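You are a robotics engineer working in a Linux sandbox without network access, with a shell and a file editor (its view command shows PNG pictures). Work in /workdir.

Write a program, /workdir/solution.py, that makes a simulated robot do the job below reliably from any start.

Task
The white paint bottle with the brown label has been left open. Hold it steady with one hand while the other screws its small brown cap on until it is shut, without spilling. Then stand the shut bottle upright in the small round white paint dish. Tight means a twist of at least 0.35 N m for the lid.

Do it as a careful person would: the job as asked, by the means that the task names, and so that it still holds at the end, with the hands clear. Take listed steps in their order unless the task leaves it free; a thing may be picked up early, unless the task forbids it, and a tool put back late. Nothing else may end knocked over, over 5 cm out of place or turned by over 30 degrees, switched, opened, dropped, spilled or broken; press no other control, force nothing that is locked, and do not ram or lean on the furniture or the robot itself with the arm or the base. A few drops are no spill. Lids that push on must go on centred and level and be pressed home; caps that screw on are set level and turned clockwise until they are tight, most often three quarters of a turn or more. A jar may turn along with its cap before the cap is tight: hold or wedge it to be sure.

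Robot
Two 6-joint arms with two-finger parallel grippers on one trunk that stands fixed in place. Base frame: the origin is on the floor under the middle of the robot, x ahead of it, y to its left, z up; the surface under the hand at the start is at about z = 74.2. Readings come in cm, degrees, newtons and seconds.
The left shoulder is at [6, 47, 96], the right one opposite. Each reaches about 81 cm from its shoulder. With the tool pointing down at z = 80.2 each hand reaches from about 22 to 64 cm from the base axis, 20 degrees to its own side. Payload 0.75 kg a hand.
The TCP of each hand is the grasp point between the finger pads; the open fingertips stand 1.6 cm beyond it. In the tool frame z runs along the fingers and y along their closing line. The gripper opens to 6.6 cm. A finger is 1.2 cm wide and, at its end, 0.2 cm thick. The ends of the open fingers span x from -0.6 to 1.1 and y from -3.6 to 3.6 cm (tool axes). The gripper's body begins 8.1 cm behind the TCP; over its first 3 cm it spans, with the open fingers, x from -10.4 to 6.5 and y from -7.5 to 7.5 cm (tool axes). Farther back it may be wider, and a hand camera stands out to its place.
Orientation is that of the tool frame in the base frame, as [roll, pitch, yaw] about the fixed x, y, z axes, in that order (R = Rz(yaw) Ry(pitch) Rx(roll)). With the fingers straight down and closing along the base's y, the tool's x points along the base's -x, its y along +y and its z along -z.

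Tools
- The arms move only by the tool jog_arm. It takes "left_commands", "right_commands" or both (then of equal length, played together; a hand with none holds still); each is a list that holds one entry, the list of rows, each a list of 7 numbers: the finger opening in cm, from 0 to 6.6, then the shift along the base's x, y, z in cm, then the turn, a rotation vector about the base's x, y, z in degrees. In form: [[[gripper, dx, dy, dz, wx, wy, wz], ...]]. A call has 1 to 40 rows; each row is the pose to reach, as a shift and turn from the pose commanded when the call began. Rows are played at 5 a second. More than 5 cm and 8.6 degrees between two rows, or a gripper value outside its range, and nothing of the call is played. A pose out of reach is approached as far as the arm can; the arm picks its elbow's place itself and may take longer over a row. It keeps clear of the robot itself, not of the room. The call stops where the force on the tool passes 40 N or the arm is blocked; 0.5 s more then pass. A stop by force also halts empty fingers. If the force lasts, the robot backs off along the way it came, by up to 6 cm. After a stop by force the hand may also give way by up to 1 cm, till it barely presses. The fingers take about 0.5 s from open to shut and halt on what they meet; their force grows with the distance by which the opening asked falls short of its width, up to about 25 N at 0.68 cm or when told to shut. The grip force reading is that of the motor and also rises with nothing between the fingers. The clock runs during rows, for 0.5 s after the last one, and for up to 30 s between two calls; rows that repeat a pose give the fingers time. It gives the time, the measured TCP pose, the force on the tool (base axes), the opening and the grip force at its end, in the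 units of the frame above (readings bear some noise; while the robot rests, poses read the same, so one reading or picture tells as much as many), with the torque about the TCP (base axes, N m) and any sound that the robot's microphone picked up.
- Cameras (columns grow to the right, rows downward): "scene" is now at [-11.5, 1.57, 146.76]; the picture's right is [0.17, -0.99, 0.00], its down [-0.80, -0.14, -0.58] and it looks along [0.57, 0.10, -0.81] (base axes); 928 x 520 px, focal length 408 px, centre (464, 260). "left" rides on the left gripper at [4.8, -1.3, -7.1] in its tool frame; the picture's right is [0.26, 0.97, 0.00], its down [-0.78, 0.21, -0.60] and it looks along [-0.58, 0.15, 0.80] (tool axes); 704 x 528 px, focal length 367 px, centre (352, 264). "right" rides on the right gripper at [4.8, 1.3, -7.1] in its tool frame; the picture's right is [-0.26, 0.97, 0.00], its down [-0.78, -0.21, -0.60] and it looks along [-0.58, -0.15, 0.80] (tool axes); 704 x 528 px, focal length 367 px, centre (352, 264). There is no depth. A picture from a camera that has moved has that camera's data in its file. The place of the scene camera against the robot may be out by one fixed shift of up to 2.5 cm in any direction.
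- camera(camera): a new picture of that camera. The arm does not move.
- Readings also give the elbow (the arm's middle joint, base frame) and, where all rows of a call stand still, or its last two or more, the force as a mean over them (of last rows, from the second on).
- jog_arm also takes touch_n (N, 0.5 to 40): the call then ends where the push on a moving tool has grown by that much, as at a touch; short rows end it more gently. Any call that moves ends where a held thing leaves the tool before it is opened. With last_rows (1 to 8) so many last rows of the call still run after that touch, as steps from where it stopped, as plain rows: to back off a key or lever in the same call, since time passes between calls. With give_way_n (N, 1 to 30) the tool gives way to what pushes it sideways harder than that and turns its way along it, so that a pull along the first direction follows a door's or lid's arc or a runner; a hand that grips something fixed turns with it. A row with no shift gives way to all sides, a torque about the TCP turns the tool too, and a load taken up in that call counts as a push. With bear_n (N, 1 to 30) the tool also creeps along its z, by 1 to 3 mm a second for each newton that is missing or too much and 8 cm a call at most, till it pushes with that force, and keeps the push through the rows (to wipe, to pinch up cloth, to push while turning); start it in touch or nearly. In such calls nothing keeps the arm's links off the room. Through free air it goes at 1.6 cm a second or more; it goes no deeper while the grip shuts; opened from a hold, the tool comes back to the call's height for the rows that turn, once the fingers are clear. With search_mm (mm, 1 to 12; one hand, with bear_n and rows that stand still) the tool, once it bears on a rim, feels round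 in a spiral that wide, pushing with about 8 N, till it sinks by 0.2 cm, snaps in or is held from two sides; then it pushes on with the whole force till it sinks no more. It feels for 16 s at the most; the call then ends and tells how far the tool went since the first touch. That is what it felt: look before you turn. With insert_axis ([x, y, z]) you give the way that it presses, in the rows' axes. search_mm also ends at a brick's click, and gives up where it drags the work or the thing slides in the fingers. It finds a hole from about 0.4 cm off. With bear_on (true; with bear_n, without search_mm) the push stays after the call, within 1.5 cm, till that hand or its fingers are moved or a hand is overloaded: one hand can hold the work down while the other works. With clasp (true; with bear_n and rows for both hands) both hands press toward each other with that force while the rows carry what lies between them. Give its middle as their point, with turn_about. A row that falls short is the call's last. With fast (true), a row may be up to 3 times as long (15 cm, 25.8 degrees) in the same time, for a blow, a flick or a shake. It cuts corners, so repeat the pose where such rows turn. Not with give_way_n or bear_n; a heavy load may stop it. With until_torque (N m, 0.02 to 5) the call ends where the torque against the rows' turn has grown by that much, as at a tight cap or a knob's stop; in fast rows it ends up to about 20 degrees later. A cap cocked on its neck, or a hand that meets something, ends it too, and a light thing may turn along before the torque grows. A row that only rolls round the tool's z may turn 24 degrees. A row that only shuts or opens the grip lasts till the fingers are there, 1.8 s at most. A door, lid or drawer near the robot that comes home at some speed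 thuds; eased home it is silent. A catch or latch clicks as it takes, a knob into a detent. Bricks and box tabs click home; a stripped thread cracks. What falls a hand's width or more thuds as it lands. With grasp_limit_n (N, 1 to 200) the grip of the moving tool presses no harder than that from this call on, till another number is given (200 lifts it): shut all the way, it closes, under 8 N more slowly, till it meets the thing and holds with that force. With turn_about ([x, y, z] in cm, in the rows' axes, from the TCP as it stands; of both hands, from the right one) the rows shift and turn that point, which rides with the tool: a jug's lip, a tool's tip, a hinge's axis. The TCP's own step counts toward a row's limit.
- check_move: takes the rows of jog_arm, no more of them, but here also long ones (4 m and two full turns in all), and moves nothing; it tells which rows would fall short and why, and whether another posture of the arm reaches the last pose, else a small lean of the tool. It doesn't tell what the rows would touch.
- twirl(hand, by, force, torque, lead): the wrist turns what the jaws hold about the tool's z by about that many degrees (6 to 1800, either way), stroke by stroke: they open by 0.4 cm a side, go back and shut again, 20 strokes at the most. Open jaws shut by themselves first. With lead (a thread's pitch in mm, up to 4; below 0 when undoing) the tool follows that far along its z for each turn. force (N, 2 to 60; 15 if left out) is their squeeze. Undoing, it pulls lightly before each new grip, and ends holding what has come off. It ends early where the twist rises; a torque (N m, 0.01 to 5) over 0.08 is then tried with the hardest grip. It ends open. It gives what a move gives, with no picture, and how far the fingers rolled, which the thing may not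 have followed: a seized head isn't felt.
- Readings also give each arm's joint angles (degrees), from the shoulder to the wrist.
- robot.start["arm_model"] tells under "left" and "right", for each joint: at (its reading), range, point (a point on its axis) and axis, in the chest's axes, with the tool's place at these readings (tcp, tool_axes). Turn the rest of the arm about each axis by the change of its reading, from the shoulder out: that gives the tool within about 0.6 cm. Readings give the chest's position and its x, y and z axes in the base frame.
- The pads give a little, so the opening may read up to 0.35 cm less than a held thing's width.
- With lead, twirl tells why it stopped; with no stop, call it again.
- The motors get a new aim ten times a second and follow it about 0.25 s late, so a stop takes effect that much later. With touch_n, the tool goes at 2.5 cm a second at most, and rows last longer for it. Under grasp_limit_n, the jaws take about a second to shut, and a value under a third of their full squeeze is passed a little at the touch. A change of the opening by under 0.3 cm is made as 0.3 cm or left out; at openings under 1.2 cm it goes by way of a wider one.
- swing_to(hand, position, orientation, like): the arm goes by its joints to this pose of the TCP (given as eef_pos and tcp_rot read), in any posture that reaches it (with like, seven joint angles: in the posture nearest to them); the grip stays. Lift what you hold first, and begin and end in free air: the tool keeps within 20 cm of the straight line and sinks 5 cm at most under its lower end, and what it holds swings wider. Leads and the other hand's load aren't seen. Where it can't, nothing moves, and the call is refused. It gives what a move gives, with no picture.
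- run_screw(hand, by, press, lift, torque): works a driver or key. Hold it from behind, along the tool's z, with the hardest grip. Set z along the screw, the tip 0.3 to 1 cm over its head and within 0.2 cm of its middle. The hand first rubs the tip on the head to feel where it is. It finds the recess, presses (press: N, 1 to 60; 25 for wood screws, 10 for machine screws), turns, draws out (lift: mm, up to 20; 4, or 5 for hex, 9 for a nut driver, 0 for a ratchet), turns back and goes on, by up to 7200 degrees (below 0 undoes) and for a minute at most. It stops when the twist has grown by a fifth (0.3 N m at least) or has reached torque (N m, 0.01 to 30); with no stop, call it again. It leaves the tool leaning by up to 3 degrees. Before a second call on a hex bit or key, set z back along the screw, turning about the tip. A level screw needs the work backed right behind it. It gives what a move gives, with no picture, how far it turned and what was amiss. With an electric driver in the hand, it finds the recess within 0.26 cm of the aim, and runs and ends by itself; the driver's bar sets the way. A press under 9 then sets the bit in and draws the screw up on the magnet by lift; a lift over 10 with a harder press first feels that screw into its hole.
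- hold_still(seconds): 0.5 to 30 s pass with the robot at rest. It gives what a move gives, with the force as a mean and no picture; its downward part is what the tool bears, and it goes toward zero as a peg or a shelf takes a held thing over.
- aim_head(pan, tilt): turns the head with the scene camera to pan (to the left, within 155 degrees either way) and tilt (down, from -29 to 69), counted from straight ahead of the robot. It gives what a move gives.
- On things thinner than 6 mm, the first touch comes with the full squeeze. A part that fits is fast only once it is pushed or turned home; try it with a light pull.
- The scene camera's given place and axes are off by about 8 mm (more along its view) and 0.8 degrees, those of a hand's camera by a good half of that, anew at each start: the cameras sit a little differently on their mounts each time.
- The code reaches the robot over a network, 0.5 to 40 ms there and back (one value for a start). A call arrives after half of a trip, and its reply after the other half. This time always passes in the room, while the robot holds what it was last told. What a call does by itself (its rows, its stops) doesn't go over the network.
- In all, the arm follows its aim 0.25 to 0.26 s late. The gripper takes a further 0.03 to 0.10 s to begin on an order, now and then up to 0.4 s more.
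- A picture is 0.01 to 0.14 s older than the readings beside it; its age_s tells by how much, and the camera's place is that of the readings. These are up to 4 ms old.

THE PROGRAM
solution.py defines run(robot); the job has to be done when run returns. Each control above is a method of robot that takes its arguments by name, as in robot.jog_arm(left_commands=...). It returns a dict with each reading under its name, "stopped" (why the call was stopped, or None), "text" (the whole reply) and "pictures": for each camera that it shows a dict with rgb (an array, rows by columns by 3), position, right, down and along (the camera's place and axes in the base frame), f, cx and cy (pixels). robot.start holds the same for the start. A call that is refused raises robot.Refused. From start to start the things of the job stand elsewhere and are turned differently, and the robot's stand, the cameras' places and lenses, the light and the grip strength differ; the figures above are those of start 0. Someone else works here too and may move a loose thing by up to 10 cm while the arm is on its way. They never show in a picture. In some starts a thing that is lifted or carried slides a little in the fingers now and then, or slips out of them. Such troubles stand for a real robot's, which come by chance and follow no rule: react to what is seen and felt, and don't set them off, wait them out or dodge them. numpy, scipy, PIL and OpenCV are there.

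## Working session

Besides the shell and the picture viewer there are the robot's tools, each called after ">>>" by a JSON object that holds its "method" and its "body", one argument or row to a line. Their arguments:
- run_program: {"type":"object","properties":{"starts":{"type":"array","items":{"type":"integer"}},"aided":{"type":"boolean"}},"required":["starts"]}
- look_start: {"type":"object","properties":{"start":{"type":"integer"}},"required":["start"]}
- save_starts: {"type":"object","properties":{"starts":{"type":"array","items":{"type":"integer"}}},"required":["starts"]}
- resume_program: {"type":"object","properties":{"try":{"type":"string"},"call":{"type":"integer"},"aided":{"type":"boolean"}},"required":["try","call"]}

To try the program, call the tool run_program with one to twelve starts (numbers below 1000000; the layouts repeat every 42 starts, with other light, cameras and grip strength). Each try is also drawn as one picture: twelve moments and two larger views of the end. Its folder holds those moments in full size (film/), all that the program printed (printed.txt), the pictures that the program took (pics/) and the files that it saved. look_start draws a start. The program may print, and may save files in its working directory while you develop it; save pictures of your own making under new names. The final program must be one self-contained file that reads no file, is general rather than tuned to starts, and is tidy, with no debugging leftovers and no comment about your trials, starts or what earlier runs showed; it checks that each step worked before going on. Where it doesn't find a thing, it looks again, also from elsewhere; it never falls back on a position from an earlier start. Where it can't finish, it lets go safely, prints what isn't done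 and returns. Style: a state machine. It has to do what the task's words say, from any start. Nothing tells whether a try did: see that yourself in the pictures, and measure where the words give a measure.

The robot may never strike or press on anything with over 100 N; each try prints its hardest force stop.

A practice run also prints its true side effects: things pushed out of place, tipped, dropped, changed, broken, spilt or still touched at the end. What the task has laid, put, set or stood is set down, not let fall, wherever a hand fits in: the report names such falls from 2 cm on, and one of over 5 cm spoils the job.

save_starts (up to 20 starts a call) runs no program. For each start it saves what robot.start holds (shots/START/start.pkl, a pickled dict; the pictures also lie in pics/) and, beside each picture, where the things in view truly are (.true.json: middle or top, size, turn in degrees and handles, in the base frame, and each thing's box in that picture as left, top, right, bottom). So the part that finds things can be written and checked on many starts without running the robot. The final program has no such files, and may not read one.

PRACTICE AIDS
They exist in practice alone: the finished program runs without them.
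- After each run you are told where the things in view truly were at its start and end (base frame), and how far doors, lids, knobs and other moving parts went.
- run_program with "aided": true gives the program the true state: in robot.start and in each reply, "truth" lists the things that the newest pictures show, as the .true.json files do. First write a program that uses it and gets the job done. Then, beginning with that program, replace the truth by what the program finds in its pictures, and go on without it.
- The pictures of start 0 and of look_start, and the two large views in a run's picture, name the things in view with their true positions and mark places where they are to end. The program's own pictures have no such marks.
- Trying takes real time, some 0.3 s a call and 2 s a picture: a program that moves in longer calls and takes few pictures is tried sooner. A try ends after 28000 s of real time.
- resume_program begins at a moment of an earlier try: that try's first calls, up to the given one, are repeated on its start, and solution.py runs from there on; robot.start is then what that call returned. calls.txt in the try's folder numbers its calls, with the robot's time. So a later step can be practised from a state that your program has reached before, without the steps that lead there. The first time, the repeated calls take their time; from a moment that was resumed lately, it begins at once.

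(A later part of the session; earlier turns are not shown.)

```bash
cd /workdir && cat src/e_job.py
```

```text
# ---------------------------------------------------------------- the job

# A grip on the bottle's body: the tool point that lies on the axis, its height on the bottle, the width met there,
# and the radius and heights against that point at which the hand's camera looks for a brown edge, from its white side.
Grip = namedtuple('Grip', 'point height width edge_radius edge_heights')
SIDE_GRIP = Grip(np.array([0, 0, -.7]), 9.8, 5.85, BOTTLE_RADIUS, np.arange(0, -6, -.05))
TOP_GRIP = Grip(np.array([.45, 0, 1.15]), 9., 6.15, RING_RADIUS, np.arange(0, 8, .05))
SIDE_PITCH = 6                        # of the left fingers in the side grip
CAP_PITCHES = 58, 44                  # the left hand's grip on the cap, at its steepest and flattest
SEATED, SHUT = 15.85, 15.6            # height of the cap's lower edge on the neck, loose and screwed down
TIGHT = .35                           # N m; the wrist's reading adds its own friction to this
LOW_LIFT = 1.                         # how far the carried bottle clears what it passes over
MAX_SETBACKS = 8
SPOTS = grid(np.arange(PLATFORM_FRONT, 70, .5), np.arange(-35, 25, .5), [TABLE])


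class Job:
    """The state machine: each state does one step, checks it and names the next."""

    def __init__(self, robot):
        self.rig = Rig(robot)
        self.left, self.right = self.rig.left, self.rig.right
        self.bottle = self.cap = self.dish = np.array([48, 0, TABLE])    # the search begins in the middle of the arms' reach
        self.neck = self.table = None
        self.held = None              # the cap's place and axes in the left tool frame
        self.cap_is_on = self.cap_is_tight = self.is_done = False
        self.grip = None              # how the bottle was last taken
        self.mark = self.slide = 0.   # the height of its brown edge against the hand then, and how far it has slid since

    def run(self):
        state, setbacks = self.survey, 0
        while state is not None:
            try:
                state = state()
            except Setback as setback:
                print(f'{state.__name__}: {setback}')
                setbacks += 1
                self.let_go()
                state = self.survey if setbacks < MAX_SETBACKS else None
        if not self.cap_is_tight:
            print('Not done: the cap is not screwed tight.')
        if not self.is_done:
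            print('Not done: the bottle does not stand in the dish.')

    # States

    def survey(self):
        """Get the arms out of the way, find the three things and map the free table."""
        for arm in (self.right, self.left):
            arm.swing(arm.solve(arm.home, pitched(75), 0, np.zeros(3), arm.joints()))
        self.rig.call('aim_head', pan=0, tilt=52)
        view = self.rig.scene_view()
        before = self.find(BOTTLE, view, self.bottle)
        exact = self.look_at(self.left, BOTTLE, before).place
        self.left.park()
        view = self.rig.scene_view()
        self.bottle = self.find(BOTTLE, view, before)
        shift = min(exact - before, exact - self.bottle, key=np.linalg.norm) * [1, 1, 0]
        if np.linalg.norm(shift) < 4.5:
            self.rig.scene_shift, view.origin, self.bottle = self.rig.scene_shift + shift, view.origin + shift, self.bottle + shift
        self.cap_is_on = locate(view, CAP, self.bottle + SEATED * UP, 2, 0) is not None
        self.cap_is_tight &= self.cap_is_on
        view.blank_out(hull_of(BOTTLE, self.bottle))
        self.dish = self.find(DISH, view, self.dish)
        things = [(DISH, self.dish), (BOTTLE, self.bottle)]
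        if not self.cap_is_on:
            self.cap = self.find(CAP, view, self.cap)
            things.append((CAP, self.cap))
        self.table = FreeTable(view, self.rig.room, things)
        return self.stand_in_dish if self.cap_is_tight else self.bring_bottle

    def bring_bottle(self):
        """Move the bottle to a spot where both hands can work on it."""
        planned, spot = self.bottle, self.work_spot()
        if level_distance(spot, planned) > 1:
            is_far_from_left = not self.left.reaches(planned + SIDE_GRIP.height * UP, SIDE_PITCH, 51.6)
            if is_far_from_left and self.right.reaches(planned + (BOTTLE_HEIGHT + 4) * UP, 70):
                arm = self.right
                self.take_from_above(spot)
            else:
                arm = self.left
                self.take_bottle()
            if level_distance(planned, self.bottle) > 3:
                spot = self.work_spot()
            corner, lift = self.way_to(spot, arm)
            self.carry(arm, [corner, spot], lift)
            self.set_down(arm, 0)
            self.release(arm)
            self.bottle = spot
            if arm is self.right:
                arm.park()
        return self.hold_bottle if self.cap_is_on else self.fetch_cap

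    def fetch_cap(self):
        left = self.left
        self.cap = self.look_at(left, CAP, self.cap).place
        above_neck = self.bottle + (BOTTLE_HEIGHT + 5) * UP
        pitch = min(left.steepest_pitch(self.cap + 1.6 * UP, *CAP_PITCHES), left.steepest_pitch(above_neck, *CAP_PITCHES, 54))
        for distance, spread in ((9, 12), (2.5, 3)):
            if self.blocks_cap(self.bottle, 0):
                raise Setback('the bottle stands too near the cap')
            left.move(left.stand_off(self.cap + .6 * UP, distance + 1.5, pitch), pitched(pitch), within=.4)
            self.cap = self.see(left, CAP, self.cap, spread, level=distance > 5).place
        left.move(self.cap + .45 * UP, pitched(pitch), offset=FINGER_CORNER, step=.6, within=.12)
        self.take(left, 2 * CAP_RADIUS, is_heavy=False)
        return self.set_cap

    def set_cap(self):
        """Line the cap up with the neck in two views at right angles, and lower it on."""
        left, right = self.left, self.right
        tcp, axes = left.pose()
        self.held = Fit(axes.T @ (self.cap - tcp), axes.T, 0, 0)
        left.rise(TABLE + BOTTLE_HEIGHT + 5.5, step=1.5)
        self.follow_cap(left.camera.look())
        right.travel(right.stand_off(self.bottle + (BOTTLE_HEIGHT + 3) * UP, 15, 0), 55)
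        self.bottle = self.see(right, BOTTLE, self.bottle, 12, level=True).place
        left.move(left.stand_off(at_height(self.bottle, TABLE + BOTTLE_HEIGHT + 2.5), 1.5, 0), offset=self.held.place, step=1.5, within=.3)
        self.neck = self.see(left, NECK, at_height(self.bottle, TABLE), 3, level=True).place
        for _ in range(12):
            self.line_up()
            if self.lower_cap(.45) > .25 and self.lower_cap(1.05) > .55:
                break
            left.nudge(at_height(left.point(self.held.place), self.neck[2] + BOTTLE_HEIGHT + .7), self.held.place, [1])
        else:
            raise Setback('the cap does not go on the neck')
        self.release(left)
        self.cap_is_on = self.cap_height(right.camera.look()) < SEATED + .4
        if not self.cap_is_on:
            raise Setback('the cap did not stay on the neck')
        right.park()
        return self.hold_bottle

    def line_up(self):
        """Bring the cap level and centred just over the mouth."""
        left = self.left
        for _ in range(8):
            error = self.cap_against_neck()
            tcp, axes = left.pose()
            cap = tcp + axes @ self.held.place
            gap = max(error[2] / 2.5, .4)
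            drift = gap * (cap[2] - left.shoulder[2]) / level_distance(cap, left.shoulder) * unit((cap - left.shoulder) * [1, 1, 0])
            shift = gap * UP - error - drift
            if np.linalg.norm(shift * [1, 1, .25]) < .06 and angle_between(axes @ self.held.axes[:, 2], UP) < 2:
                return
            left.move(cap + shift, self.held.axes[:, 2], offset=self.held.place, step=.5, within=.045)

    def lower_cap(self, depth):
        """Lower the cap by the shoulder alone, which keeps it best in line; gives how far it has gone over the neck."""
        left, mouth = self.left, self.neck[2] + BOTTLE_HEIGHT
        for attempt in range(2):
            cap = left.point(self.held.place)
            if attempt == 0 or mouth - cap[2] < .6 * depth:
                left.nudge(at_height(cap, mouth - depth), self.held.place, [1], learn=False)
        return -self.cap_against_neck()[2]

    def hold_bottle(self):
        self.take_bottle()
        if not self.right.reaches(self.bottle + (BOTTLE_HEIGHT + 3) * UP, 90, FULL_STRETCH):
            raise Setback('the bottle is out of the right hand\'s reach')
        return self.screw_cap

    def screw_cap(self):
        """Turn the cap clockwise, stroke by stroke, until the wrist feels it tight, and see that it has gone down the neck."""
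        left, right = self.left, self.right
        self.centre_on_neck(90)
        self.shut_on(right, 2 * CAP_RADIUS)
        right.bear_down(.8)
        for _ in range(6):
            feels_tight = self.stroke()
            right.grip(4.4)
            right.roll_by(-right.joints()[5])
            if feels_tight:
                break
            self.shut_on(right, 2 * CAP_RADIUS)
        else:
            raise Setback('the cap does not come tight')
        self.release(right)
        self.release(left)
        left.move(left.stand_off(self.bottle + 14.5 * UP, 12, 0), pitched(33))
        self.cap_is_tight = self.cap_height(left.camera.look()) < (SEATED + SHUT) / 2
        if not self.cap_is_tight:
            raise Setback('the cap is not seen to have gone down the neck')
        return self.stand_in_dish

    def stroke(self):
        """One stroke of the wrist, in small steps once the cap resists; gives whether it has come tight."""
        twists, turned = [0.], 0
        while turned < (140 if twists[-1] < .2 else 190):
            step = 20 if twists[-1] < .2 else 6
            self.right.roll_by(step)
            turned += step
            twists.append(abs(self.right.read('torque')[2]))
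            NOTE('twist', turned, twists[-1], self.left.read('torque'))
            if twists[-1] > TIGHT + .27 or min(twists[-5:]) > TIGHT + .12:
                return True
        return False

    def stand_in_dish(self):
        """The right hand carries the bottle while the left hand's camera watches."""
        left, right = self.left, self.right
        beyond_bottle = level_distance(self.dish, left.shoulder) - level_distance(self.bottle, left.shoulder)
        self.aim_at(left, DISH, left.stand_off(self.dish, max(beyond_bottle - 7, 0), 0), 34)
        self.follow_dish(left.camera.look(level=True), self.bottle)
        if level_distance(self.bottle, self.dish) < 2 and self.stands_upright_in_dish():
            return self.finish
        self.take_from_above(self.dish)
        dish_is_seen = self.follow_dish(left.camera.look(), self.bottle)
        way = level_distance(self.bottle, self.dish) - BOTTLE_RADIUS - DISH_RADIUS - 2
        if dish_is_seen and way > 2:
            self.carry(right, [self.bottle + way * unit((self.dish - self.bottle) * [1, 1, 0])], LOW_LIFT)
        self.carry(right, [self.dish], DISH_HEIGHT + LOW_LIFT)
        for tolerance in (.3, .3, .45, .6, .7):
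            error = self.bottle_against_dish(self.carried_place(right))
            if np.linalg.norm(error) < tolerance:
                break
            self.hover(right, self.carried_place(right) - error, DISH_HEIGHT + LOW_LIFT, .15)
        else:
            raise Setback('the bottle does not come to hang over the dish')
        self.set_down(right, DISH_FLOOR)
        self.release(right)
        right.park()
        if not self.stands_upright_in_dish():
            raise Setback('the bottle does not stand upright in the dish')
        return self.finish

    def finish(self):
        self.is_done = True
        self.left.park()
        return None

    # Looking

    def see(self, arm, model, near, spread, level=False):
        view = arm.camera.look(level)
        if model is CAP or model is DISH:
            view.blank_out(hull_of(BOTTLE, self.bottle, .3))
        fit = locate(view, model, near, spread)
        if fit is None:
            raise Setback(f'the {arm.side} camera does not see the {model.name} where it was')
        return fit

    def aim_at(self, arm, model, place, distance):
        arm.travel(arm.stand_off(arm.stand_off(at_height(place, TABLE), model.radius + 3, 0), distance, 60), 60)

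    def look_at(self, arm, model, near, distance=30):
        """Find a thing with a hand's camera from above all things, wherever it may have been moved meanwhile."""
        self.aim_at(arm, model, near, distance)
        return self.see(arm, model, near, 15, level=True)

    def find(self, model, scene, near):
        """The place of a thing on the table, from the head camera or else from the hands' cameras."""
        fit = locate(scene, model, at_height(near, TABLE), 36, 0)
        if fit is not None:
            return scene.slide_to(fit.place, TABLE, model.mark)
        for arm, x, y in ((self.left, *near[:2]), (self.left, 57, 12), (self.right, 50, 0), (self.left, 34, -15)):
            try:
                return at_height(self.look_at(arm, model, np.array([x, y, TABLE]), 36).place, TABLE)
            except Setback:
                continue
            finally:
                arm.park()
        raise Setback(f'the {model.name} is not found')

    def follow_cap(self, view):
        """Find the cap in the left fingers, where it may have slid or turned."""
        tcp, axes = self.left.pose()
        place, frame = tcp + axes @ self.held.place, turn(turn_of(axes @ self.held.axes) * [1, 1, 0])
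        cap = fit_outline(view, cap_outline, place, frame, .3, (5, 5, .01), (8, 4, 3, 2))
        if cap.share < .5:
            cap = locate(view, CAP, place, 1, tilt=10)
        if cap is None or self.left.read('finger_gap') < 2:
            raise Setback('the cap is no longer in the fingers')
        self.held = Fit(axes.T @ (cap.place - tcp), axes.T @ cap.axes, cap.share, cap.count)
        return cap

    def cap_against_neck(self):
        """The offset of the held cap from the bottle's mouth."""
        front, side = self.left.camera.look(), self.right.camera.look()
        cap = self.follow_cap(front)
        front.blank_out(hull_of(CAP, cap.place))
        if cap.place[2] > self.neck[2] + BOTTLE_HEIGHT + .1:
            neck = locate(front, NECK, self.neck, 1.5)
            if neck is None:
                raise Setback('the bottle\'s neck is not seen under the cap')
            self.neck = neck.place
        bottle = locate(side, BOTTLE, self.bottle, 2)
        offset, count = cap.place - self.neck, 0
        if bottle is not None:
            sideways = unit(np.cross(UP, bottle.place - side.origin))
            slack = .02 + .3 * np.abs(sideways + UP)
            beside = fit_outline(side, cap_outline, bottle.place + offset, cap.axes, slack, .01, (4, 3, 2))
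            count = beside.count
            if beside.count >= 20:
                across = np.array([unit(np.cross(UP, self.neck - front.origin)), sideways, UP])
                offset = np.linalg.solve(across, [across[0] @ offset, sideways @ (beside.place - bottle.place), offset[2]])
        NOTE('offset', cap.place - self.neck, offset, 'tilt', turn_of(cap.axes)[:2], cap.count, count)
        return offset - BOTTLE_HEIGHT * UP

    def bottle_against_dish(self, near):
        """The level offset of the bottle from the dish, where the head's and the left hand's lines of sight cross."""
        equations = [[0, 0, .2, 0]]    # for the offset in x and y, and for the error of the height given
        for view in (self.rig.scene_view(), self.left.camera.look()):
            bottle = locate(view, BOTTLE, near, 3)
            dish = bottle and self.follow_dish(view, bottle.place)
            if dish:
                sight = bottle.place + BOTTLE.mark * UP - view.origin
                offset = view.slide_to(bottle.place, near[2], BOTTLE.mark) - view.slide_to(dish.place, TABLE, DISH.mark)
                equations += list((dish.count / 55) ** 2 * np.column_stack([np.eye(2), -sight[:2] / sight[2], offset[:2]]))
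                NOTE('dish', offset, near, dish.count)
        if len(equations) == 1:
            raise Setback('the bottle is not seen at the dish')
        equations = np.array(equations)
        NOTE('dish solved', np.linalg.lstsq(equations[:, :3], equations[:, 3], rcond=None)[0])
        return np.linalg.lstsq(equations[:, :3], equations[:, 3], rcond=None)[0] * [1, 1, 0]

    def follow_dish(self, view, bottle):
        """Find the dish again, as far as the bottle leaves it in sight; None if it is not seen."""
        view.blank_out(hull_of(BOTTLE, bottle, .2))
        dish = locate(view, DISH, self.dish, 12)
        if dish is not None:
            self.dish = view.slide_to(dish.place, TABLE, DISH.mark)
        return dish

    def stands_upright_in_dish(self):
        """Whether the cap is seen straight above the label, and the label over the middle of the dish."""
        view, place = self.left.camera.look(), at_height(self.dish, TABLE + DISH_FLOOR)
        bottle = locate(view, BOTTLE, place, 2.5)
        cap = bottle and locate(view, CAP, bottle.place + SEATED * UP, 1)
        return cap is not None and np.linalg.norm(self.bottle_against_dish(place)) < 1.3

    def brown_edge_height(self, arm):
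        """The height of the label's or the neck ring's edge against the hand that holds the bottle."""
        view, axis, heights = arm.camera.look(), arm.point(self.grip.point), self.grip.edge_heights
        front = axis + self.grip.edge_radius * round_axis(view.origin - axis, np.linspace(-35, 35, 29))
        pixels = view.project(front + heights[:, None, None] * UP)
        redness = np.ma.array(sample(view.redness, pixels), mask=sample(view.clear, pixels) < 1)
        steps = np.ma.median(redness[6:] - redness[:-6], axis=1).filled(0)
        NOTE('label', heights[3 + (steps > .4 * steps.max()).argmax()], steps.max(), view.origin, view.axes, axis)
        return heights[3 + (steps > .4 * steps.max()).argmax()] if steps.max() > .07 else heights.min()

    def cap_height(self, view):
        """How high the cap's lower edge is on the bottle in a near view; infinite if no cap is seen there."""
        bottle = locate(view, BOTTLE, self.bottle, 2.5)
        cap = bottle and fit_outline(view, mounted_cap_outline, bottle.place + SEATED * UP, np.eye(3), (.1, .1, .6), .01)
        height = cap.place[2] - bottle.place[2] if cap and cap.share > .35 else np.inf
        NOTE('cap height', height, cap and cap.share)
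        return height

    # Planning

    def blocks_cap(self, places, margin):
        """Whether a bottle at these places is in the way of the left hand as it takes the cap."""
        ahead = unit((self.cap - self.left.shoulder) * [1, 1, 0])
        return (np.abs((places - self.cap) @ np.cross(UP, ahead)) < 11 + margin) & ((places - self.cap) @ ahead < 8.3 + margin)

    def in_the_way(self):
        return [(DISH, self.dish)] + ([] if self.cap_is_on else [(CAP, self.cap)])

    def is_free(self, place):
        """Whether the bottle could be stood on the bare table here."""
        return self.table.room_at(place) > BOTTLE_RADIUS - 1 and all(
            level_distance(place, other) > BOTTLE_RADIUS + model.radius + 1 for model, other in self.in_the_way())

    def lift_for(self, start, spots):
        """How high the bottle has to be carried on the straight way to each spot."""
        way = np.linspace(start, spots, 20)
        lift = np.full(way.shape[1:-1], LOW_LIFT)
        for model, place in self.in_the_way():
            margin = min(BOTTLE_RADIUS + model.radius + 1.5, level_distance(start, place) - .1)
            lift = np.maximum(lift, (level_distance(way, place).min(axis=0) < margin) * (model.height + LOW_LIFT))
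        return lift

    def from_platform(self, spots):
        """How far the left hand keeps from the robot's platform as it holds the bottle at each spot."""
        ahead = unit((spots - self.left.shoulder) * [1, 1, 0])
        return spots[:, 0] - 11 * ahead[:, 0] - 7.5 * np.abs(ahead[:, 1]) - PLATFORM_FRONT - .5

    def way_to(self, spot, arm):
        """A corner by which the bottle goes round the other things where there is room, and the lift for that way."""
        is_reached = arm.reaches(SPOTS + arm.hold.tcp - self.bottle + LOW_LIFT * UP, np.degrees(np.arcsin(-arm.hold.up[2])))
        corners = SPOTS[is_reached & (self.table.room_at(SPOTS) > BOTTLE_RADIUS - 1) & (self.from_platform(SPOTS) > 0)]
        corners = np.vstack([(self.bottle + spot) / 2, corners])
        lifts = np.maximum(self.lift_for(self.bottle, corners), self.lift_for(spot, corners))
        best = (20 * lifts + level_distance(corners, self.bottle) + level_distance(corners, spot)).argmin()
        return corners[best], lifts[best]

    def work_spot(self):
        """The nearest free spot where the left hand can cap and hold the bottle and the right one stands over it."""
        spots = np.vstack([at_height(self.bottle, TABLE), SPOTS[level_distance(SPOTS, self.bottle) > 2.5]])
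        from_left, from_right = (level_distance(spots, arm.shoulder) for arm in (self.left, self.right))
        margins = np.array([55.5 - from_right, from_right - 36, 71.5 - from_left, from_left - 50, self.from_platform(spots),
                            level_distance(spots, self.dish) - BOTTLE_RADIUS - DISH_RADIUS - 1,
                            self.table.room_at(spots) - BOTTLE_RADIUS])
        margins[-2:, 0] = np.maximum(margins[-2:, 0], 1.5)
        allowed = (margins > 0).all(axis=0)
        if not self.cap_is_on:
            allowed &= ~self.blocks_cap(spots, 1.5)
        if not allowed.any():
            raise Setback('there is no free spot that both hands reach')
        cost = (np.clip(2.5 - margins, 0, None) ** 2).sum(axis=0) + 2 * self.lift_for(self.bottle, spots)
        cost += .05 * level_distance(spots, self.bottle) + .5 * np.clip(from_left - 62, 0, None)
        cost[0] -= 6
        return spots[np.where(allowed, cost, np.inf).argmin()]

    # Handling

    def shut_on(self, arm, width):
        if abs(arm.grip(0) - width + .25) > .45:
            raise Setback(f'the {arm.side} fingers missed their hold')

    def take(self, arm, width, is_heavy=True):
        tcp, axes = arm.pose()
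        self.shut_on(arm, width)
        arm.hold = Hold(tcp, axes.T @ UP, is_heavy)

    def take_bottle(self):
        """The left hand closes round the bottle's body."""
        left = self.left
        self.bottle = self.look_at(left, BOTTLE, self.bottle).place
        for back, height, pitch, spread in ((12, 14.5, 33, 12), (4.5, SIDE_GRIP.height + 1.5, SIDE_PITCH, 2.5)):
            left.move(left.stand_off(self.bottle + height * UP, back, 0), pitched(pitch), within=.3)
            self.bottle = self.see(left, BOTTLE, self.bottle, spread, level=True).place
        left.move(self.bottle + SIDE_GRIP.height * UP, pitched(SIDE_PITCH), offset=SIDE_GRIP.point, step=.7)
        self.close_on_body(left, SIDE_GRIP)

    def centre_on_neck(self, pitch):
        """Bring the open right fingers down beside the cap or the bare neck."""
        right = self.right
        model, height = (MOUNTED_CAP, SHUT if self.cap_is_tight else SEATED) if self.cap_is_on else (NECK, 0)
        place = self.bottle + height * UP
        if level_distance(right.point(), place) > 3:
            hover_pitch = right.steepest_pitch(at_height(place, SAFE_HEIGHT), pitch, 50)
            right.travel(right.stand_off(at_height(place, SAFE_HEIGHT), 2, 0), hover_pitch)
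            place = self.see(right, model, place, 3, level=True).place
        for clearance, within in ((1., .15), (-1.15, .05)):
            right.move(place + (model.height + clearance) * UP, pitched(pitch), offset=FINGER_END, step=.7, within=within)
            place = self.see(right, model, place, 2, level=clearance > 0).place
        if level_distance(right.point(FINGER_END), place) > .08:
            right.move(place + (model.height + clearance) * UP, pitched(pitch), offset=FINGER_END, step=.7, within=within)
        self.bottle = place - height * UP

    def take_from_above(self, goal):
        """The right hand reaches down past the neck and closes on the body, leaning as far as it must to reach the goal too."""
        right, point = self.right, TOP_GRIP.point
        pitch = min(right.steepest_pitch(at_height(end, TABLE + BOTTLE_HEIGHT + 4), 90, 55) for end in (self.bottle, goal))
        self.centre_on_neck(pitch)
        right.move(self.bottle + 13 * UP, pitched(pitch), offset=point, step=.7, within=.07)
        right.move(self.bottle + TOP_GRIP.height * UP, pitched(pitch), offset=point, step=.5)
        NOTE('down', right.point(point) - self.bottle)
        if right.point(point)[2] > self.bottle[2] + TOP_GRIP.height + 1:
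            raise Setback('the right fingers do not get past the bottle\'s shoulder')
        self.close_on_body(right, TOP_GRIP)

    def close_on_body(self, arm, grip):
        self.take(arm, grip.width)
        self.bottle, self.grip = at_height(self.bottle, TABLE), grip
        self.mark, self.slide = self.brown_edge_height(arm), 0.

    def carried_place(self, arm):
        return self.bottle + arm.point() - arm.hold.tcp - self.slide * UP

    def carry(self, arm, way, lift):
        """Raise the bottle this far off the table and carry it past these places, in short legs."""
        way = [self.carried_place(arm), *way]
        legs = [np.linspace(a, b, int(level_distance(a, b) / 7) + 2)[1:] for a, b in zip(way, way[1:])]
        for stop in np.vstack([way[0], *legs]):
            self.hover(arm, stop, lift, .5)
            if self.slide > 1 and self.is_free(stop):
                raise Setback('the bottle slides in the fingers')

    def hover(self, arm, place, lift, within):
        """Bring the bottle to hang this high over a place, and see whether it has slid in the fingers."""
        target = at_height(place, TABLE + lift + self.slide) + arm.hold.tcp - self.bottle
        for _ in range(4):
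            if arm.point()[2] < target[2] - .3:
                arm.move(at_height(arm.point(), target[2]), arm.hold.up, step=.5)
        if level_distance(arm.point(), target) > within:
            arm.move(target, arm.hold.up, step=.8, within=within)
        self.slide = max(self.mark - self.brown_edge_height(arm), 0)
        NOTE('slide', self.mark, self.slide)

    def set_down(self, arm, rise):
        """Lower the load till it stands, `rise` higher than where it was taken."""
        height, (press, slide) = arm.hold.tcp[2] + rise, (.9, self.slide) if arm.hold.is_heavy else (.35, 0)
        for attempt in (1, 2, 3):
            arm.move(at_height(arm.point(), height - attempt * press), arm.hold.up, step=.4, learn=False)
            if arm.point()[2] < height + slide + attempt * .33:
                return
        raise Setback('the load meets something before it is down')

    def release(self, arm):
        """Open the fingers a little, draw them away slowly, and only then open them wide."""
        arm.hold = None
        arm.grip(arm.opening or min(arm.gap() + 1, OPEN))
        tcp, axes = arm.pose()
        arm.move(tcp - 4.5 * axes[:, 2] + UP, step=.4)
        arm.grip(OPEN)

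    def put_down(self, arm):
        """Stand the bottle on the free table under it; else put the load back where it was taken."""
        if arm.hold is None:
            return
        start, up, is_bottle = arm.hold
        if level_distance(arm.point(), start) > 1.5 and not (is_bottle and self.is_free(self.carried_place(arm))):
            over = DISH_HEIGHT + LOW_LIFT + self.slide if is_bottle else BOTTLE_HEIGHT + 4
            arm.move(at_height(arm.point(), start[2] + over), up, step=.7)
            arm.move(start + over * UP, up, step=1., within=.3)
        self.set_down(arm, 0)

    def let_go(self):
        """Put down whatever is held and draw both hands away."""
        for arm in (self.right, self.left):
            try_twice(self.put_down, arm)
            if arm.opening < OPEN or arm.point()[2] < SAFE_HEIGHT - 3:
                try_twice(self.release, arm)
            try_twice(Arm.park, arm)


def try_twice(step, arm):
    for _ in range(2):
        try:
            return step(arm)
        except Setback as setback:
            print(f'{step.__name__}: {setback}')


def run(robot):
    Job(robot).run()
```

```bash
cd /workdir && cat src/b_vision.py
```

```text
# ---------------------------------------------------------------- pictures

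class View:
    """A picture together with the place and axes of its camera."""

    def __init__(self, picture, origin, axes):
        self.origin, self.axes = origin, axes
        self.focal, self.centre = picture['f'], np.array([picture['cx'], picture['cy']]) - .5
        self.gray = cv2.cvtColor(np.ascontiguousarray(picture['rgb']), cv2.COLOR_RGB2GRAY)
        colour = cv2.GaussianBlur(picture['rgb'].astype(np.float32), (0, 0), .8)
        self.tones = np.sqrt(colour)
        self.light = self.tones.mean(axis=2)
        self.redness = np.log((colour[..., 0] + 6) / (colour[..., 1] + 6))
        self.redness -= np.median(self.redness)
        self.brown = np.clip((self.redness - .06) / .18, 0, 1)
        self.teal = np.clip((-self.redness - .2) / .2, 0, 1)
        self.clear = np.ones(self.gray.shape, np.float32)

    def project(self, points):
        local = (points - self.origin) @ self.axes
        return self.centre + self.focal * local[..., :2] / np.maximum(local[..., 2:], .05)

    def slide_to(self, place, z, mark):
        """Slide a place to height z along the line of sight to a mark that lies this far above it."""
        sight = place + mark * UP - self.origin
        return place + sight * (z - place[2]) / sight[2]

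    def blank_out(self, corners):
        """Leave out of account what lies behind the hull of these points."""
        hull = cv2.convexHull(np.clip(self.project(corners), -3000, 3000).astype(np.int32))
        cv2.fillConvexPoly(self.clear, hull, 0)


def sample(image, pixels):
    return map_coordinates(image, [pixels[..., 1], pixels[..., 0]], order=1)


class Outline:
    """Points on the edges of a model: place, direction along and across the edge, and what lies inside."""

    def __init__(self):
        self.points, self.along, self.outward = np.zeros((3, 0, 3))
        self.kinds = np.zeros(0, str)

    def add(self, points, along, outward, kind):
        self.points = np.vstack([self.points, points])
        self.along = np.vstack([self.along, np.broadcast_to(along, points.shape)])
        self.outward = np.vstack([self.outward, np.broadcast_to(outward, points.shape)])
        self.kinds = np.r_[self.kinds, [kind] * len(points)]

    def arc(self, eye, radius, z, first, last, kind, outward=None, count=16):
        """Part of a circle round the model's axis, in degrees from the side that faces the eye."""
        radial = round_axis(eye, np.linspace(first, last, count))
        self.add(radius * radial + z * UP, np.cross(UP, radial), radial if outward is None else outward, kind)

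    def flanks(self, eye, lower, upper, kind, count=6):
        """The two silhouette lines of the cone between two (radius, z) pairs."""
        angle = grazing_angle(eye, lower, upper)
        if angle < 150:
            for radial in round_axis(eye, np.array([-angle, angle])):
                start, end = lower[0] * radial + lower[1] * UP, upper[0] * radial + upper[1] * UP
                self.add(np.linspace(start, end, count), unit(end - start), radial, kind)


def round_axis(eye, angles):
    angles = np.radians(angles) + np.arctan2(eye[1], eye[0])
    return np.column_stack([np.cos(angles), np.sin(angles), np.zeros(len(angles))])


def grazing_angle(eye, lower, upper):
    slope = (upper[0] - lower[0]) / (upper[1] - lower[1])
    return np.degrees(np.arccos(np.clip((lower[0] + slope * (eye[2] - lower[1])) / np.hypot(eye[0], eye[1]), -1, 1)))


def project_outline(view, outline, origin, axes):
    """The outline's pixels and its outward normals in the picture."""
    pixels, ahead, aside = (view.project(origin + (outline.points + .01 * step) @ axes.T)
                            for step in (0, outline.along, outline.outward))
    normals = unit(ahead - pixels)[:, ::-1] * [1, -1]
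    return pixels, normals * np.sign(((aside - pixels) * normals).sum(axis=1, keepdims=True))


def find_edges(view, pixels, normals, kinds, span):
    """For each outline point the nearest fitting edge along its normal, and whether there is one."""
    offsets = np.arange(-span - 2.5, span + 2.6, .5)
    line = pixels[:, None] + offsets[:, None] * normals[:, None]
    tones = np.stack([sample(view.tones[..., k], line) for k in range(3)], axis=-1)
    strength = np.linalg.norm(tones[:, 6:-2] - tones[:, 2:-6], axis=-1)
    brown, light = sample(view.brown, line), tones.mean(axis=-1)
    browner, lighter = brown[:, :-8] - brown[:, 8:], light[:, :-8] - light[:, 8:]
    kinds = kinds[:, None]
    suits = np.clip(np.select([kinds == 'brown', kinds == 'light'], [3 * browner - .3, lighter], -lighter), 0, 1)
    peak = (strength[:, 1:-1] >= strength[:, :-2]) & (strength[:, 1:-1] > strength[:, 2:])
    score = peak * (np.sqrt(strength) * suits)[:, 1:-1] * np.exp(-.5 * (offsets[5:-5] / span) ** 2)
    rows, best = np.arange(len(pixels)), score.argmax(axis=1)
    before, at, after = (strength[rows, best + k] for k in range(3))
    shift = offsets[5:-5][best] + .25 * (after - before) / np.maximum(2 * at - before - after, 1e-6)
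    visible = sample(view.clear, line).min(axis=1) > .5
    return pixels + np.clip(shift, -span, span)[:, None] * normals, visible & (score[rows, best] > .3), visible


Fit = namedtuple('Fit', 'place axes share count')


def fit_outline(view, outline_for, place, axes, place_slack, turn_slack, spans=(10, 6, 3, 2)):
    """Shift and turn a model till its outline lies on the picture's edges.

    The slacks say how far the first guess may be out. The result tells which share of the
    visible outline points, and how many, found their edge."""
    slack = np.r_[np.broadcast_to(place_slack, 3), np.broadcast_to(turn_slack, 3)]
    change = np.zeros(6)

    def placed(change):
        return place + change[:3] * slack[:3], turn(change[3:] * slack[3:]) @ axes

    for span in spans:
        origin, frame = placed(change)
        outline = outline_for((view.origin - origin) @ frame)
        pixels, normals = project_outline(view, outline, origin, frame)
        edges, found, visible = find_edges(view, pixels, normals, outline.kinds, span)

        def misfit(change):
            origin, frame = placed(change)
            gaps = ((view.project(origin + outline.points @ frame.T) - edges) * normals).sum(axis=1)
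            return np.r_[gaps[found], change]
        result = least_squares(misfit, change, loss=edge_loss, f_scale=span / 3, max_nfev=20)
        change = result.x
    count = int((np.abs(result.fun[:-6]) < 1).sum())
    return Fit(*placed(change), count / max(visible.sum(), 1), count)


def edge_loss(squares):
    """Cauchy's loss for edges, and plain squares for the last six terms, which hold on to the first guess."""
    terms = np.array([np.log1p(squares), 1 / (1 + squares), -1 / (1 + squares) ** 2])
    terms[:, -6:] = [squares[-6:], np.ones(6), np.zeros(6)]
    return terms


def edge_planes(view):
    """For each straight edge in the picture, the normal of its plane through the camera, and a weight."""
    segments = cv2.createLineSegmentDetector().detect(view.gray)[0]
    segments = np.zeros((0, 2, 2)) if segments is None else segments.reshape(-1, 2, 2)
    lengths = np.linalg.norm(segments[:, 0] - segments[:, 1], axis=1)
    keep = (lengths > 22) & (sample(view.clear, segments.mean(axis=1)) > .5)
    rays = np.dstack([(segments[keep] - view.centre) / view.focal, np.ones((keep.sum(), 2))])
    return unit(np.cross(rays[:, 0], rays[:, 1])) @ view.axes.T, np.minimum(lengths[keep], 120) / 60


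def room_turn(view, room, guesses, slack):
    """The turn of the camera that makes the picture's straight edges run along the room's three directions."""
    planes, weights = edge_planes(view)

    def misfit(correction):
        turned = planes @ turn(correction).T
        nearest = room.T[np.abs(turned @ room).argmin(axis=1)]
        return np.degrees((turned * nearest).sum(axis=1)), np.cross(turned, nearest)

    def agreement(correction):
        return np.exp(-(misfit(correction)[0] / .7) ** 2) @ weights - .1 * np.sum((correction / slack) ** 2)
    correction, prior = max(guesses, key=agreement), np.eye(3) * (.25 / slack) ** 2
    for width in (.8, .8, .6, .6, .4, .4):
        errors, slopes = misfit(correction)
        pull = slopes.T * weights ** 2 * np.exp(-.5 * (errors / width) ** 2)
        correction = correction - np.linalg.solve(pull @ slopes + prior, pull @ errors + prior @ correction)
    return correction


def grid(*ranges):
    return np.stack(np.meshgrid(*ranges), axis=-1).reshape(-1, len(ranges))


def best_apart(places, scores, count, distance):
    """Up to `count` of the best places that keep this distance from each other."""
    chosen = []
    while len(places) and len(chosen) < count:
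        chosen.append(places[scores.argmax()])
        apart = np.linalg.norm(places - chosen[-1], axis=1) > distance
        places, scores = places[apart], scores[apart]
    return chosen


# ---------------------------------------------------------------- models of the things

BAND = (5.55, 8.06)
RING_RADIUS, RING = 1.68, (15.05, 15.23)
NECK_RADIUS, MOUTH_RADIUS = 1.4, 1.265
DISH_RIM = 2.05


def bottle_outline(eye):
    outline = Outline()
    front = max(grazing_angle(eye, (BOTTLE_RADIUS, 0), (BOTTLE_RADIUS, 1)) - 12, 1)
    outline.arc(eye, BOTTLE_RADIUS, BAND[0], -front, front, 'brown', -UP)
    outline.arc(eye, BOTTLE_RADIUS, BAND[1], -front, front, 'brown', UP)
    outline.flanks(eye, (BOTTLE_RADIUS, BAND[0] + .3), (BOTTLE_RADIUS, BAND[1] - .3), 'brown')
    outline.flanks(eye, (BOTTLE_RADIUS, 1), (BOTTLE_RADIUS, 4), 'light', 5)
    outline.flanks(eye, (BOTTLE_RADIUS, 9), (BOTTLE_RADIUS, 11.3), 'light', 5)
    if np.linalg.norm(eye - RING[1] * UP) < 30:
        if eye[2] > RING[1]:
            outline.arc(eye, RING_RADIUS, RING[0], -70, 70, 'brown', -UP)
        else:
            outline.arc(eye, RING_RADIUS, RING[1], -70, 70, 'dark', UP)
    return outline


def neck_outline(eye):
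    outline = Outline()
    outline.arc(eye, RING_RADIUS, RING[0], -80, 80, 'brown', count=24)
    outline.arc(eye, NECK_RADIUS, RING[1], -70, 70, 'brown', -round_axis(eye, np.linspace(-70, 70, 16)))
    outline.arc(eye, MOUTH_RADIUS, BOTTLE_HEIGHT, -172, 172, 'dark', count=24)
    return outline


def cap_outline(eye, foot=0.):
    outline = Outline()
    side = grazing_angle(eye, (CAP_RADIUS, 0), (CAP_RADIUS, 1))
    outline.arc(eye, CAP_RADIUS, foot, 5 - side, side - 5, 'brown', count=24)
    outline.arc(eye, CAP_RADIUS - .05, CAP_HEIGHT, side + 5, 355 - side, 'brown', count=24)
    outline.arc(eye, CAP_RADIUS - .05, CAP_HEIGHT, 15 - side, side - 15, 'brown', UP)
    outline.flanks(eye, (CAP_RADIUS, .15), (CAP_RADIUS, CAP_HEIGHT - .2), 'brown', 8)
    return outline


def mounted_cap_outline(eye):
    """From above, the brown of a cap on the bottle runs on into the brown ring under it."""
    return cap_outline(eye, -.4)


def dish_outline(eye):
    outline = Outline()
    outline.arc(eye, DISH_RADIUS, DISH_RIM, -178, 178, 'light', count=90)
    return outline


def finger_lines(gap, side):
    """The tip's far corner and near corner, and the edges that run back from them, in the tool frame."""
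    return (np.array([0., side * gap / 2, 1.15]), np.array([-.359, side * .098, -1]),
            np.array([.96, side * (gap / 2 + .22), 1.15]), np.array([.203, side * .425, -1]))


def finger_outline(gap):
    outline, back = Outline(), np.linspace(.25, 3.2, 16)[:, None]
    for side in (-1, 1):
        far, far_edge, near, near_edge = finger_lines(gap, side)
        outline.add(far + back * far_edge, far_edge, [-1, 0, 0], 'dark')
        outline.add(near + .8 * back * near_edge, near_edge, [1, 0, 0], 'dark')
        outline.add(far + np.linspace(.2, .8, 5)[:, None] * [1, 0, 0], [1, 0, 0], [0, -side, 0], 'dark')
    return outline


def finger_hull(gap, side):
    far, far_edge, near, near_edge = finger_lines(gap, side)
    inward = np.array([0, -.05 * side, .05])
    return np.array([far + inward, near + inward + [.1, -.2 * side, 0], far + 6 * far_edge + inward,
                     near + 5 * near_edge + [.15, 0, 0], [2.8, side * gap / 2, -4.5], [2.8, side * (gap / 2 + 2.5), -4.5]])


def ring_of(radius, heights, first, last, count=7):
    """Points round a model's axis, whose x points to the eye."""
    flat = radius * round_axis([1, 0], np.linspace(first, last, count))
    return np.vstack([flat + z * UP for z in heights])


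Model = namedtuple('Model', 'name radius height mark outline pattern')    # mark: the height of its plainest feature

NECK = Model('neck', BOTTLE_RADIUS, BOTTLE_HEIGHT, RING[1], neck_outline, [
    ('brown', 1, ring_of(1.56, (15.15,), -80, 80, 13)),
    ('brown', -.5, ring_of(1.38, (15.8,), -60, 60)), ('brown', -.5, ring_of(2.1, (14.3,), -70, 70))])
BOTTLE = Model('bottle', BOTTLE_RADIUS, BOTTLE_HEIGHT, np.mean(BAND), bottle_outline, [
    ('brown', 1, ring_of(3.15, (6.1, 6.8, 7.5), -66, 66)), ('brown', -1, ring_of(3.15, (4.7, 8.9), -66, 66)),
    ('brown', -.5, ring_of(3.9, (6.5, 7.5), -90, 90, 2)), ('brown', .3, ring_of(1.6, (15.1,), -75, 75, 11)),
    ('light', .1, ring_of(2.4, (3, 10.5, 12), -90, 90, 3)), ('light', -.1, ring_of(4, (3, 10.5, 12), -90, 90, 2))])
CAP = Model('cap', CAP_RADIUS, CAP_HEIGHT, CAP_HEIGHT / 2, cap_outline, [
    ('brown', .6, ring_of(1.55, (.45, .8, 1.15), -70, 70)), ('brown', .4, ring_of(1.15, (1.5,), 0, 324, 10)),
    ('brown', -.6, ring_of(2.3, (-.1,), -90, 90, 9)), ('brown', -.6, ring_of(2.3, (1.7,), 90, 270, 9))])
MOUNTED_CAP = CAP._replace(outline=mounted_cap_outline)
DISH = Model('dish', DISH_RADIUS, DISH_HEIGHT, DISH_RIM, dish_outline, [
    ('teal', .5, ring_of(1, (.6,), 0, 300, 6)),
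    ('light', .15, ring_of(4.55, (DISH_RIM,), 0, 345, 24)), ('light', -.15, ring_of(5.5, (DISH_RIM,), 0, 345, 24))])


def hull_of(model, place, margin=0.):
    return place + ring_of(model.radius + margin, (0, model.height + margin), 0, 330, 12)


def likely_places(view, model, near, spread, rise):
    """The places round `near` where the picture's colours suit the model best."""
    step = np.clip(spread / 30, .15, .5)
    flat, heights = np.arange(-spread, spread + .01, step), np.arange(-rise, rise + .01, .4)
    places = near + grid(flat, flat, heights)
    facing = unit((view.origin - places) * [1, 1, 0])
    frames = np.stack([facing, np.cross(UP, facing), np.broadcast_to(UP, facing.shape)], axis=1)
    score = np.zeros(len(places))
    for colour, weight, points in model.pattern:
        pixels = view.project(places[:, None] + points @ frames)
        seen = sample(view.clear, pixels)
        values = sample(getattr(view, colour), pixels) * seen
        if colour == 'light':
            values += (1 - seen) * np.median(view.light)
        score += weight * values.mean(axis=1)
    return best_apart(places[score > .2], score[score > .2], 3, 1.2)


def locate(view, model, near, spread, rise=.8, tilt=.01):
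    """Fit the model to the picture within `spread` of a place and `rise` of its height; None if it is not there."""
    fits = []
    for place, doubt in [(place, .6) for place in likely_places(view, model, near, spread, rise) + [near]] + [(near, .25)]:
        distance = np.linalg.norm(place + model.height / 2 * UP - view.origin)
        fits.append(fit_outline(view, model.outline, place, np.eye(3), max(1, distance / 25), (tilt, tilt, .01),
                                spans=np.maximum(doubt * np.array([1, .5, 0, 0]) * view.focal / distance, (3, 3, 3, 2))))
    least_share = .55 if model is DISH else .4
    return max((fit for fit in fits if fit.share > least_share and fit.count >= 20), key=lambda fit: fit.count, default=None)
```

```bash
cd /workdir && cat src/d_rig.py dev/log.py tools/dev.sh tools/final.sh; ls
```

```text
def camera_axes(picture):
    return squared_up([picture['right'], picture['down'], picture['along']])


class HandCamera:
    """Finds its own place on the hand from the fingers, and the hand's true lean from the room's edges."""

    def __init__(self, arm):
        self.arm = arm
        picture, axes = arm.rig.readings['pictures'][arm.side], axes_of(arm.read('tcp_rot'))
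        self.given = axes.T @ (picture['position'] - arm.read('eef_pos')), axes.T @ camera_axes(picture)
        self.offset, self.axes = self.given
        self.open_finger_pictures = [picture['rgb']]
        self.merit = .58

    def calibrate(self, picture):
        """Fit the fingers' edges in this picture and in the mean of all so far, where the backgrounds blur away."""
        self.open_finger_pictures.append(picture['rgb'])
        outline, across = finger_outline(OPEN), np.arange(-1.2, 1.21, .08)
        shifts = grid(across, across, np.arange(-3, 3.01, .15)) @ self.given[1].T
        for rgb in (picture['rgb'], np.mean(self.open_finger_pictures, axis=0).astype(np.uint8)):
            view = View({**picture, 'rgb': rgb}, *self.given)
            normals = project_outline(view, outline, np.zeros(3), np.eye(3))[1]
            pixels, light = view.project(shifts[:, None] + outline.points), cv2.GaussianBlur(view.light, (0, 0), 2)
            contrast = np.clip(sample(light, pixels + 3 * normals) - sample(light, pixels - 3 * normals), -.2, .7)
            for shift in best_apart(shifts, contrast.mean(axis=1), 4, .45):
                fit = fit_outline(view, lambda eye: outline, shift, np.eye(3), 1, .25, (6, 3, 2))
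                # A finger's inner facets look like the outline of a nearer finger, so the farther fit is favoured.
                merit = fit.share - (fit.place @ self.given[1] - [0, 0, 2]) ** 2 @ [.05, .05, .01]
                if merit > self.merit:
                    self.offset, self.axes = fit.axes.T @ (self.given[0] - fit.place), fit.axes.T @ self.given[1]
                    self.merit = merit

    def look(self, level=False):
        """A new view; with `level`, one that is wide enough to measure the hand's lean in."""
        arm = self.arm
        picture = arm.rig.call('camera', camera=arm.side)['pictures'][arm.side]
        gap = arm.gap()
        if gap > OPEN - .1 and self.merit < .91 and len(self.open_finger_pictures) < 7:
            self.calibrate(picture)
        tcp, axes = arm.pose()
        view = View(picture, tcp + axes @ self.offset, axes @ self.axes)
        for side in (-1, 1):
            view.blank_out(tcp + finger_hull(gap, side) @ axes.T)
        if level:
            reach, slack = (3, 1.2) if arm.sightings else (9, 4.)
            guesses = grid(*[np.arange(-reach, reach + 1.)] * 3)
            arm.learn_axes(turn(room_turn(view, arm.rig.room, guesses, slack)) @ axes)
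            tcp, axes = arm.pose()
            view.origin, view.axes = tcp + axes @ self.offset, axes @ self.axes
        return view


class Rig:
    """The robot with its latest readings, its arms and its head camera."""

    def __init__(self, robot):
        self.robot, self.readings = robot, dict(robot.start)
        self.left, self.right = Arm(self, 'left'), Arm(self, 'right')
        self.room = None
        self.scene_shift = np.zeros(3)

    def call(self, name, **arguments):
        try:
            reply = getattr(self.robot, name)(**arguments)
        except self.robot.Refused as refusal:
            raise Setback(f'{name} was refused: {refusal}') from refusal
        self.readings.update(reply)
        return reply

    def scene_view(self):
        picture = self.call('camera', camera='scene')['pictures']['scene']
        view = View(picture, picture['position'] + self.scene_shift, camera_axes(picture))
        if self.room is None:
            correction = room_turn(view, np.eye(3), grid([0], [0], np.arange(-45., 45)), np.array([1, 1, 100]))
            self.room = turn([0, 0, -turn_of(turn(correction))[2]])
        view.axes = turn(room_turn(view, self.room, [np.zeros(3)], 1.)) @ view.axes
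        return view


class FreeTable:
    """The rectangle of plain table top round the things, square to the room."""

    def __init__(self, view, room, things):
        self.room = room
        marks = np.arange(-100, 100, .5)
        pixels = view.project(grid(marks, marks, [TABLE]) @ room.T)
        for model, place in things:
            view.blank_out(hull_of(model, place, 1))
        light = np.ma.array(sample(view.light, pixels), mask=sample(view.clear, pixels) < .5).reshape(len(marks), -1)
        places = np.array([place for _, place in things]) @ room
        self.low, self.high = places.min(axis=0)[:2] - 3, places.max(axis=0)[:2] + 3
        among = [(marks >= low) & (marks <= high) for low, high in zip(self.low, self.high)]
        top = np.ma.median(light[among[1]][:, among[0]])
        for axis, profile in enumerate((np.ma.median(light[among[1]], axis=0), np.ma.median(light[:, among[0]], axis=1))):
            other = marks[np.abs(profile.filled(top) / top - 1) > .13]
            self.low[axis] = other[other < places[:, axis].min()].max(initial=self.low[axis] - 25)
            self.high[axis] = other[other > places[:, axis].max()].min(initial=self.high[axis] + 25)

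    def room_at(self, points):
        """How far inside the rectangle the points lie."""
        local = (points @ self.room)[..., :2]
        return np.minimum(local - self.low, self.high - local).min(axis=-1)


# ---- development wrapper
import pickle, warnings
warnings.filterwarnings('ignore')
np.set_printoptions(precision=2, suppress=True, linewidth=200)
class Logged:
    def __init__(s, robot):
        s.r = robot; s.start = robot.start; s.Refused = robot.Refused; s.log = []; s.truth = {}; s.notes = []
        s.note('start', {}, robot.start)
    def note(s, name, kw, rep):
        for t in rep.get('truth', []) or []:
            if isinstance(t, dict): s.truth[t['name']] = t
        e = {k: v for k, v in rep.items() if k != 'pictures'}
        e['pictures'] = {c: dict(p) for c, p in (rep.get('pictures') or {}).items()}
        s.log.append((name, kw, e))
    def __getattr__(s, name):
        def f(**kw):
            rep = getattr(s.r, name)(**kw); s.note(name, kw, rep); return rep
        return f
    def save(s):
        for _, _, e in s.log:
            for p in e['pictures'].values():
                if not isinstance(p['rgb'], bytes): p['rgb'] = cv2.imencode('.jpg', p['rgb'][..., ::-1], [cv2.IMWRITE_JPEG_QUALITY, 98, cv2.IMWRITE_JPEG_SAMPLING_FACTOR, cv2.IMWRITE_JPEG_SAMPLING_FACTOR_444])[1].tobytes()
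        pickle.dump(s.log, open('log.pkl', 'wb')); pickle.dump(s.notes, open('notes.pkl', 'wb'))
LOG = None
def NOTE(*a): LOG.notes.append(('note', len(LOG.log) - 1, a))
_follow = Arm.follow
def _logged_follow(self, path, learn=True):
    q0 = self.joints(); lo, hi = self.rising.copy(), self.falling.copy()
    _follow(self, path, learn)
    LOG.notes.append(('follow', len(LOG.log) - 1, self.side, q0, np.array(path), self.joints(), lo, hi, learn, self.forward(self.joints())[0] - self.forward(path[-1])[0]))
Arm.follow = _logged_follow
_locate = locate
def _T():
    return {k: np.array(LOG.truth[n]['centre']) - [0, 0, h] for k, n, h in (('bottle', 'sepia wash bottle', 8.4), ('neck', 'sepia wash bottle', 8.4), ('cap', 'lid', .8), ('dish', 'paint dish', 1.15)) if n in LOG.truth}
_vinit = View.__init__
def _view_init(self, picture, origin, axes):
    _vinit(self, picture, origin, axes); self.index = len(LOG.log) - 1
View.__init__ = _view_init
def locate(view, model, near, spread, *a, **k):
    fit = _locate(view, model, near, spread, *a, **k)
    LOG.notes.append(('locate', view.index, model.name, view.origin.copy(), view.axes.copy(), np.array(near), spread, a, k, None if fit is None else tuple(fit), _T().get(model.name), np.packbits(view.clear > .5)))
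    return fit
_look = HandCamera.look
def _logged_look(self, level=False):
    v = _look(self, level)
    LOG.notes.append(('look', v.index, self.arm.side, level, np.r_[self.arm.joint_errors, turn_of(self.arm.skew)], self.offset - self.given[0], turn_of(self.axes @ self.given[1].T), self.arm.joints(), self.arm.pose(), self.merit))
    return v
HandCamera.look = _logged_look

def _wrap(name):
    f = getattr(Job, name)
    def g(self, *a, **k):
        LOG.notes.append(('state', len(LOG.log) - 1, name, self.rig.readings['clock']))
        r = f(self, *a, **k)
        if name == 'work_spot': LOG.notes.append(('spot', len(LOG.log) - 1, r, self.bottle, self.lift_for(self.bottle, r)))
        return r
    g.__name__ = name; setattr(Job, name, g)
for _n in ('survey', 'bring_bottle', 'fetch_cap', 'set_cap', 'hold_bottle', 'screw_cap', 'stand_in_dish', 'finish', 'let_go', 'work_spot'): _wrap(_n)
_run = run
def run(robot):
    global LOG
    LOG = Logged(robot)
    try:
        _run(LOG)
    finally:
        LOG.save()
#!/bin/bash
cd /workdir; cat src/[a-z]_*.py dev/log.py "$@" > solution.py; python3 -m py_compile solution.py
#!/bin/bash
cd /workdir; cat src/[a-z]_*.py > solution.py; python3 -m py_compile solution.py
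__pycache__
dev
pics
runs
shots
solution.py
src
src_036
start0
tools
view
```

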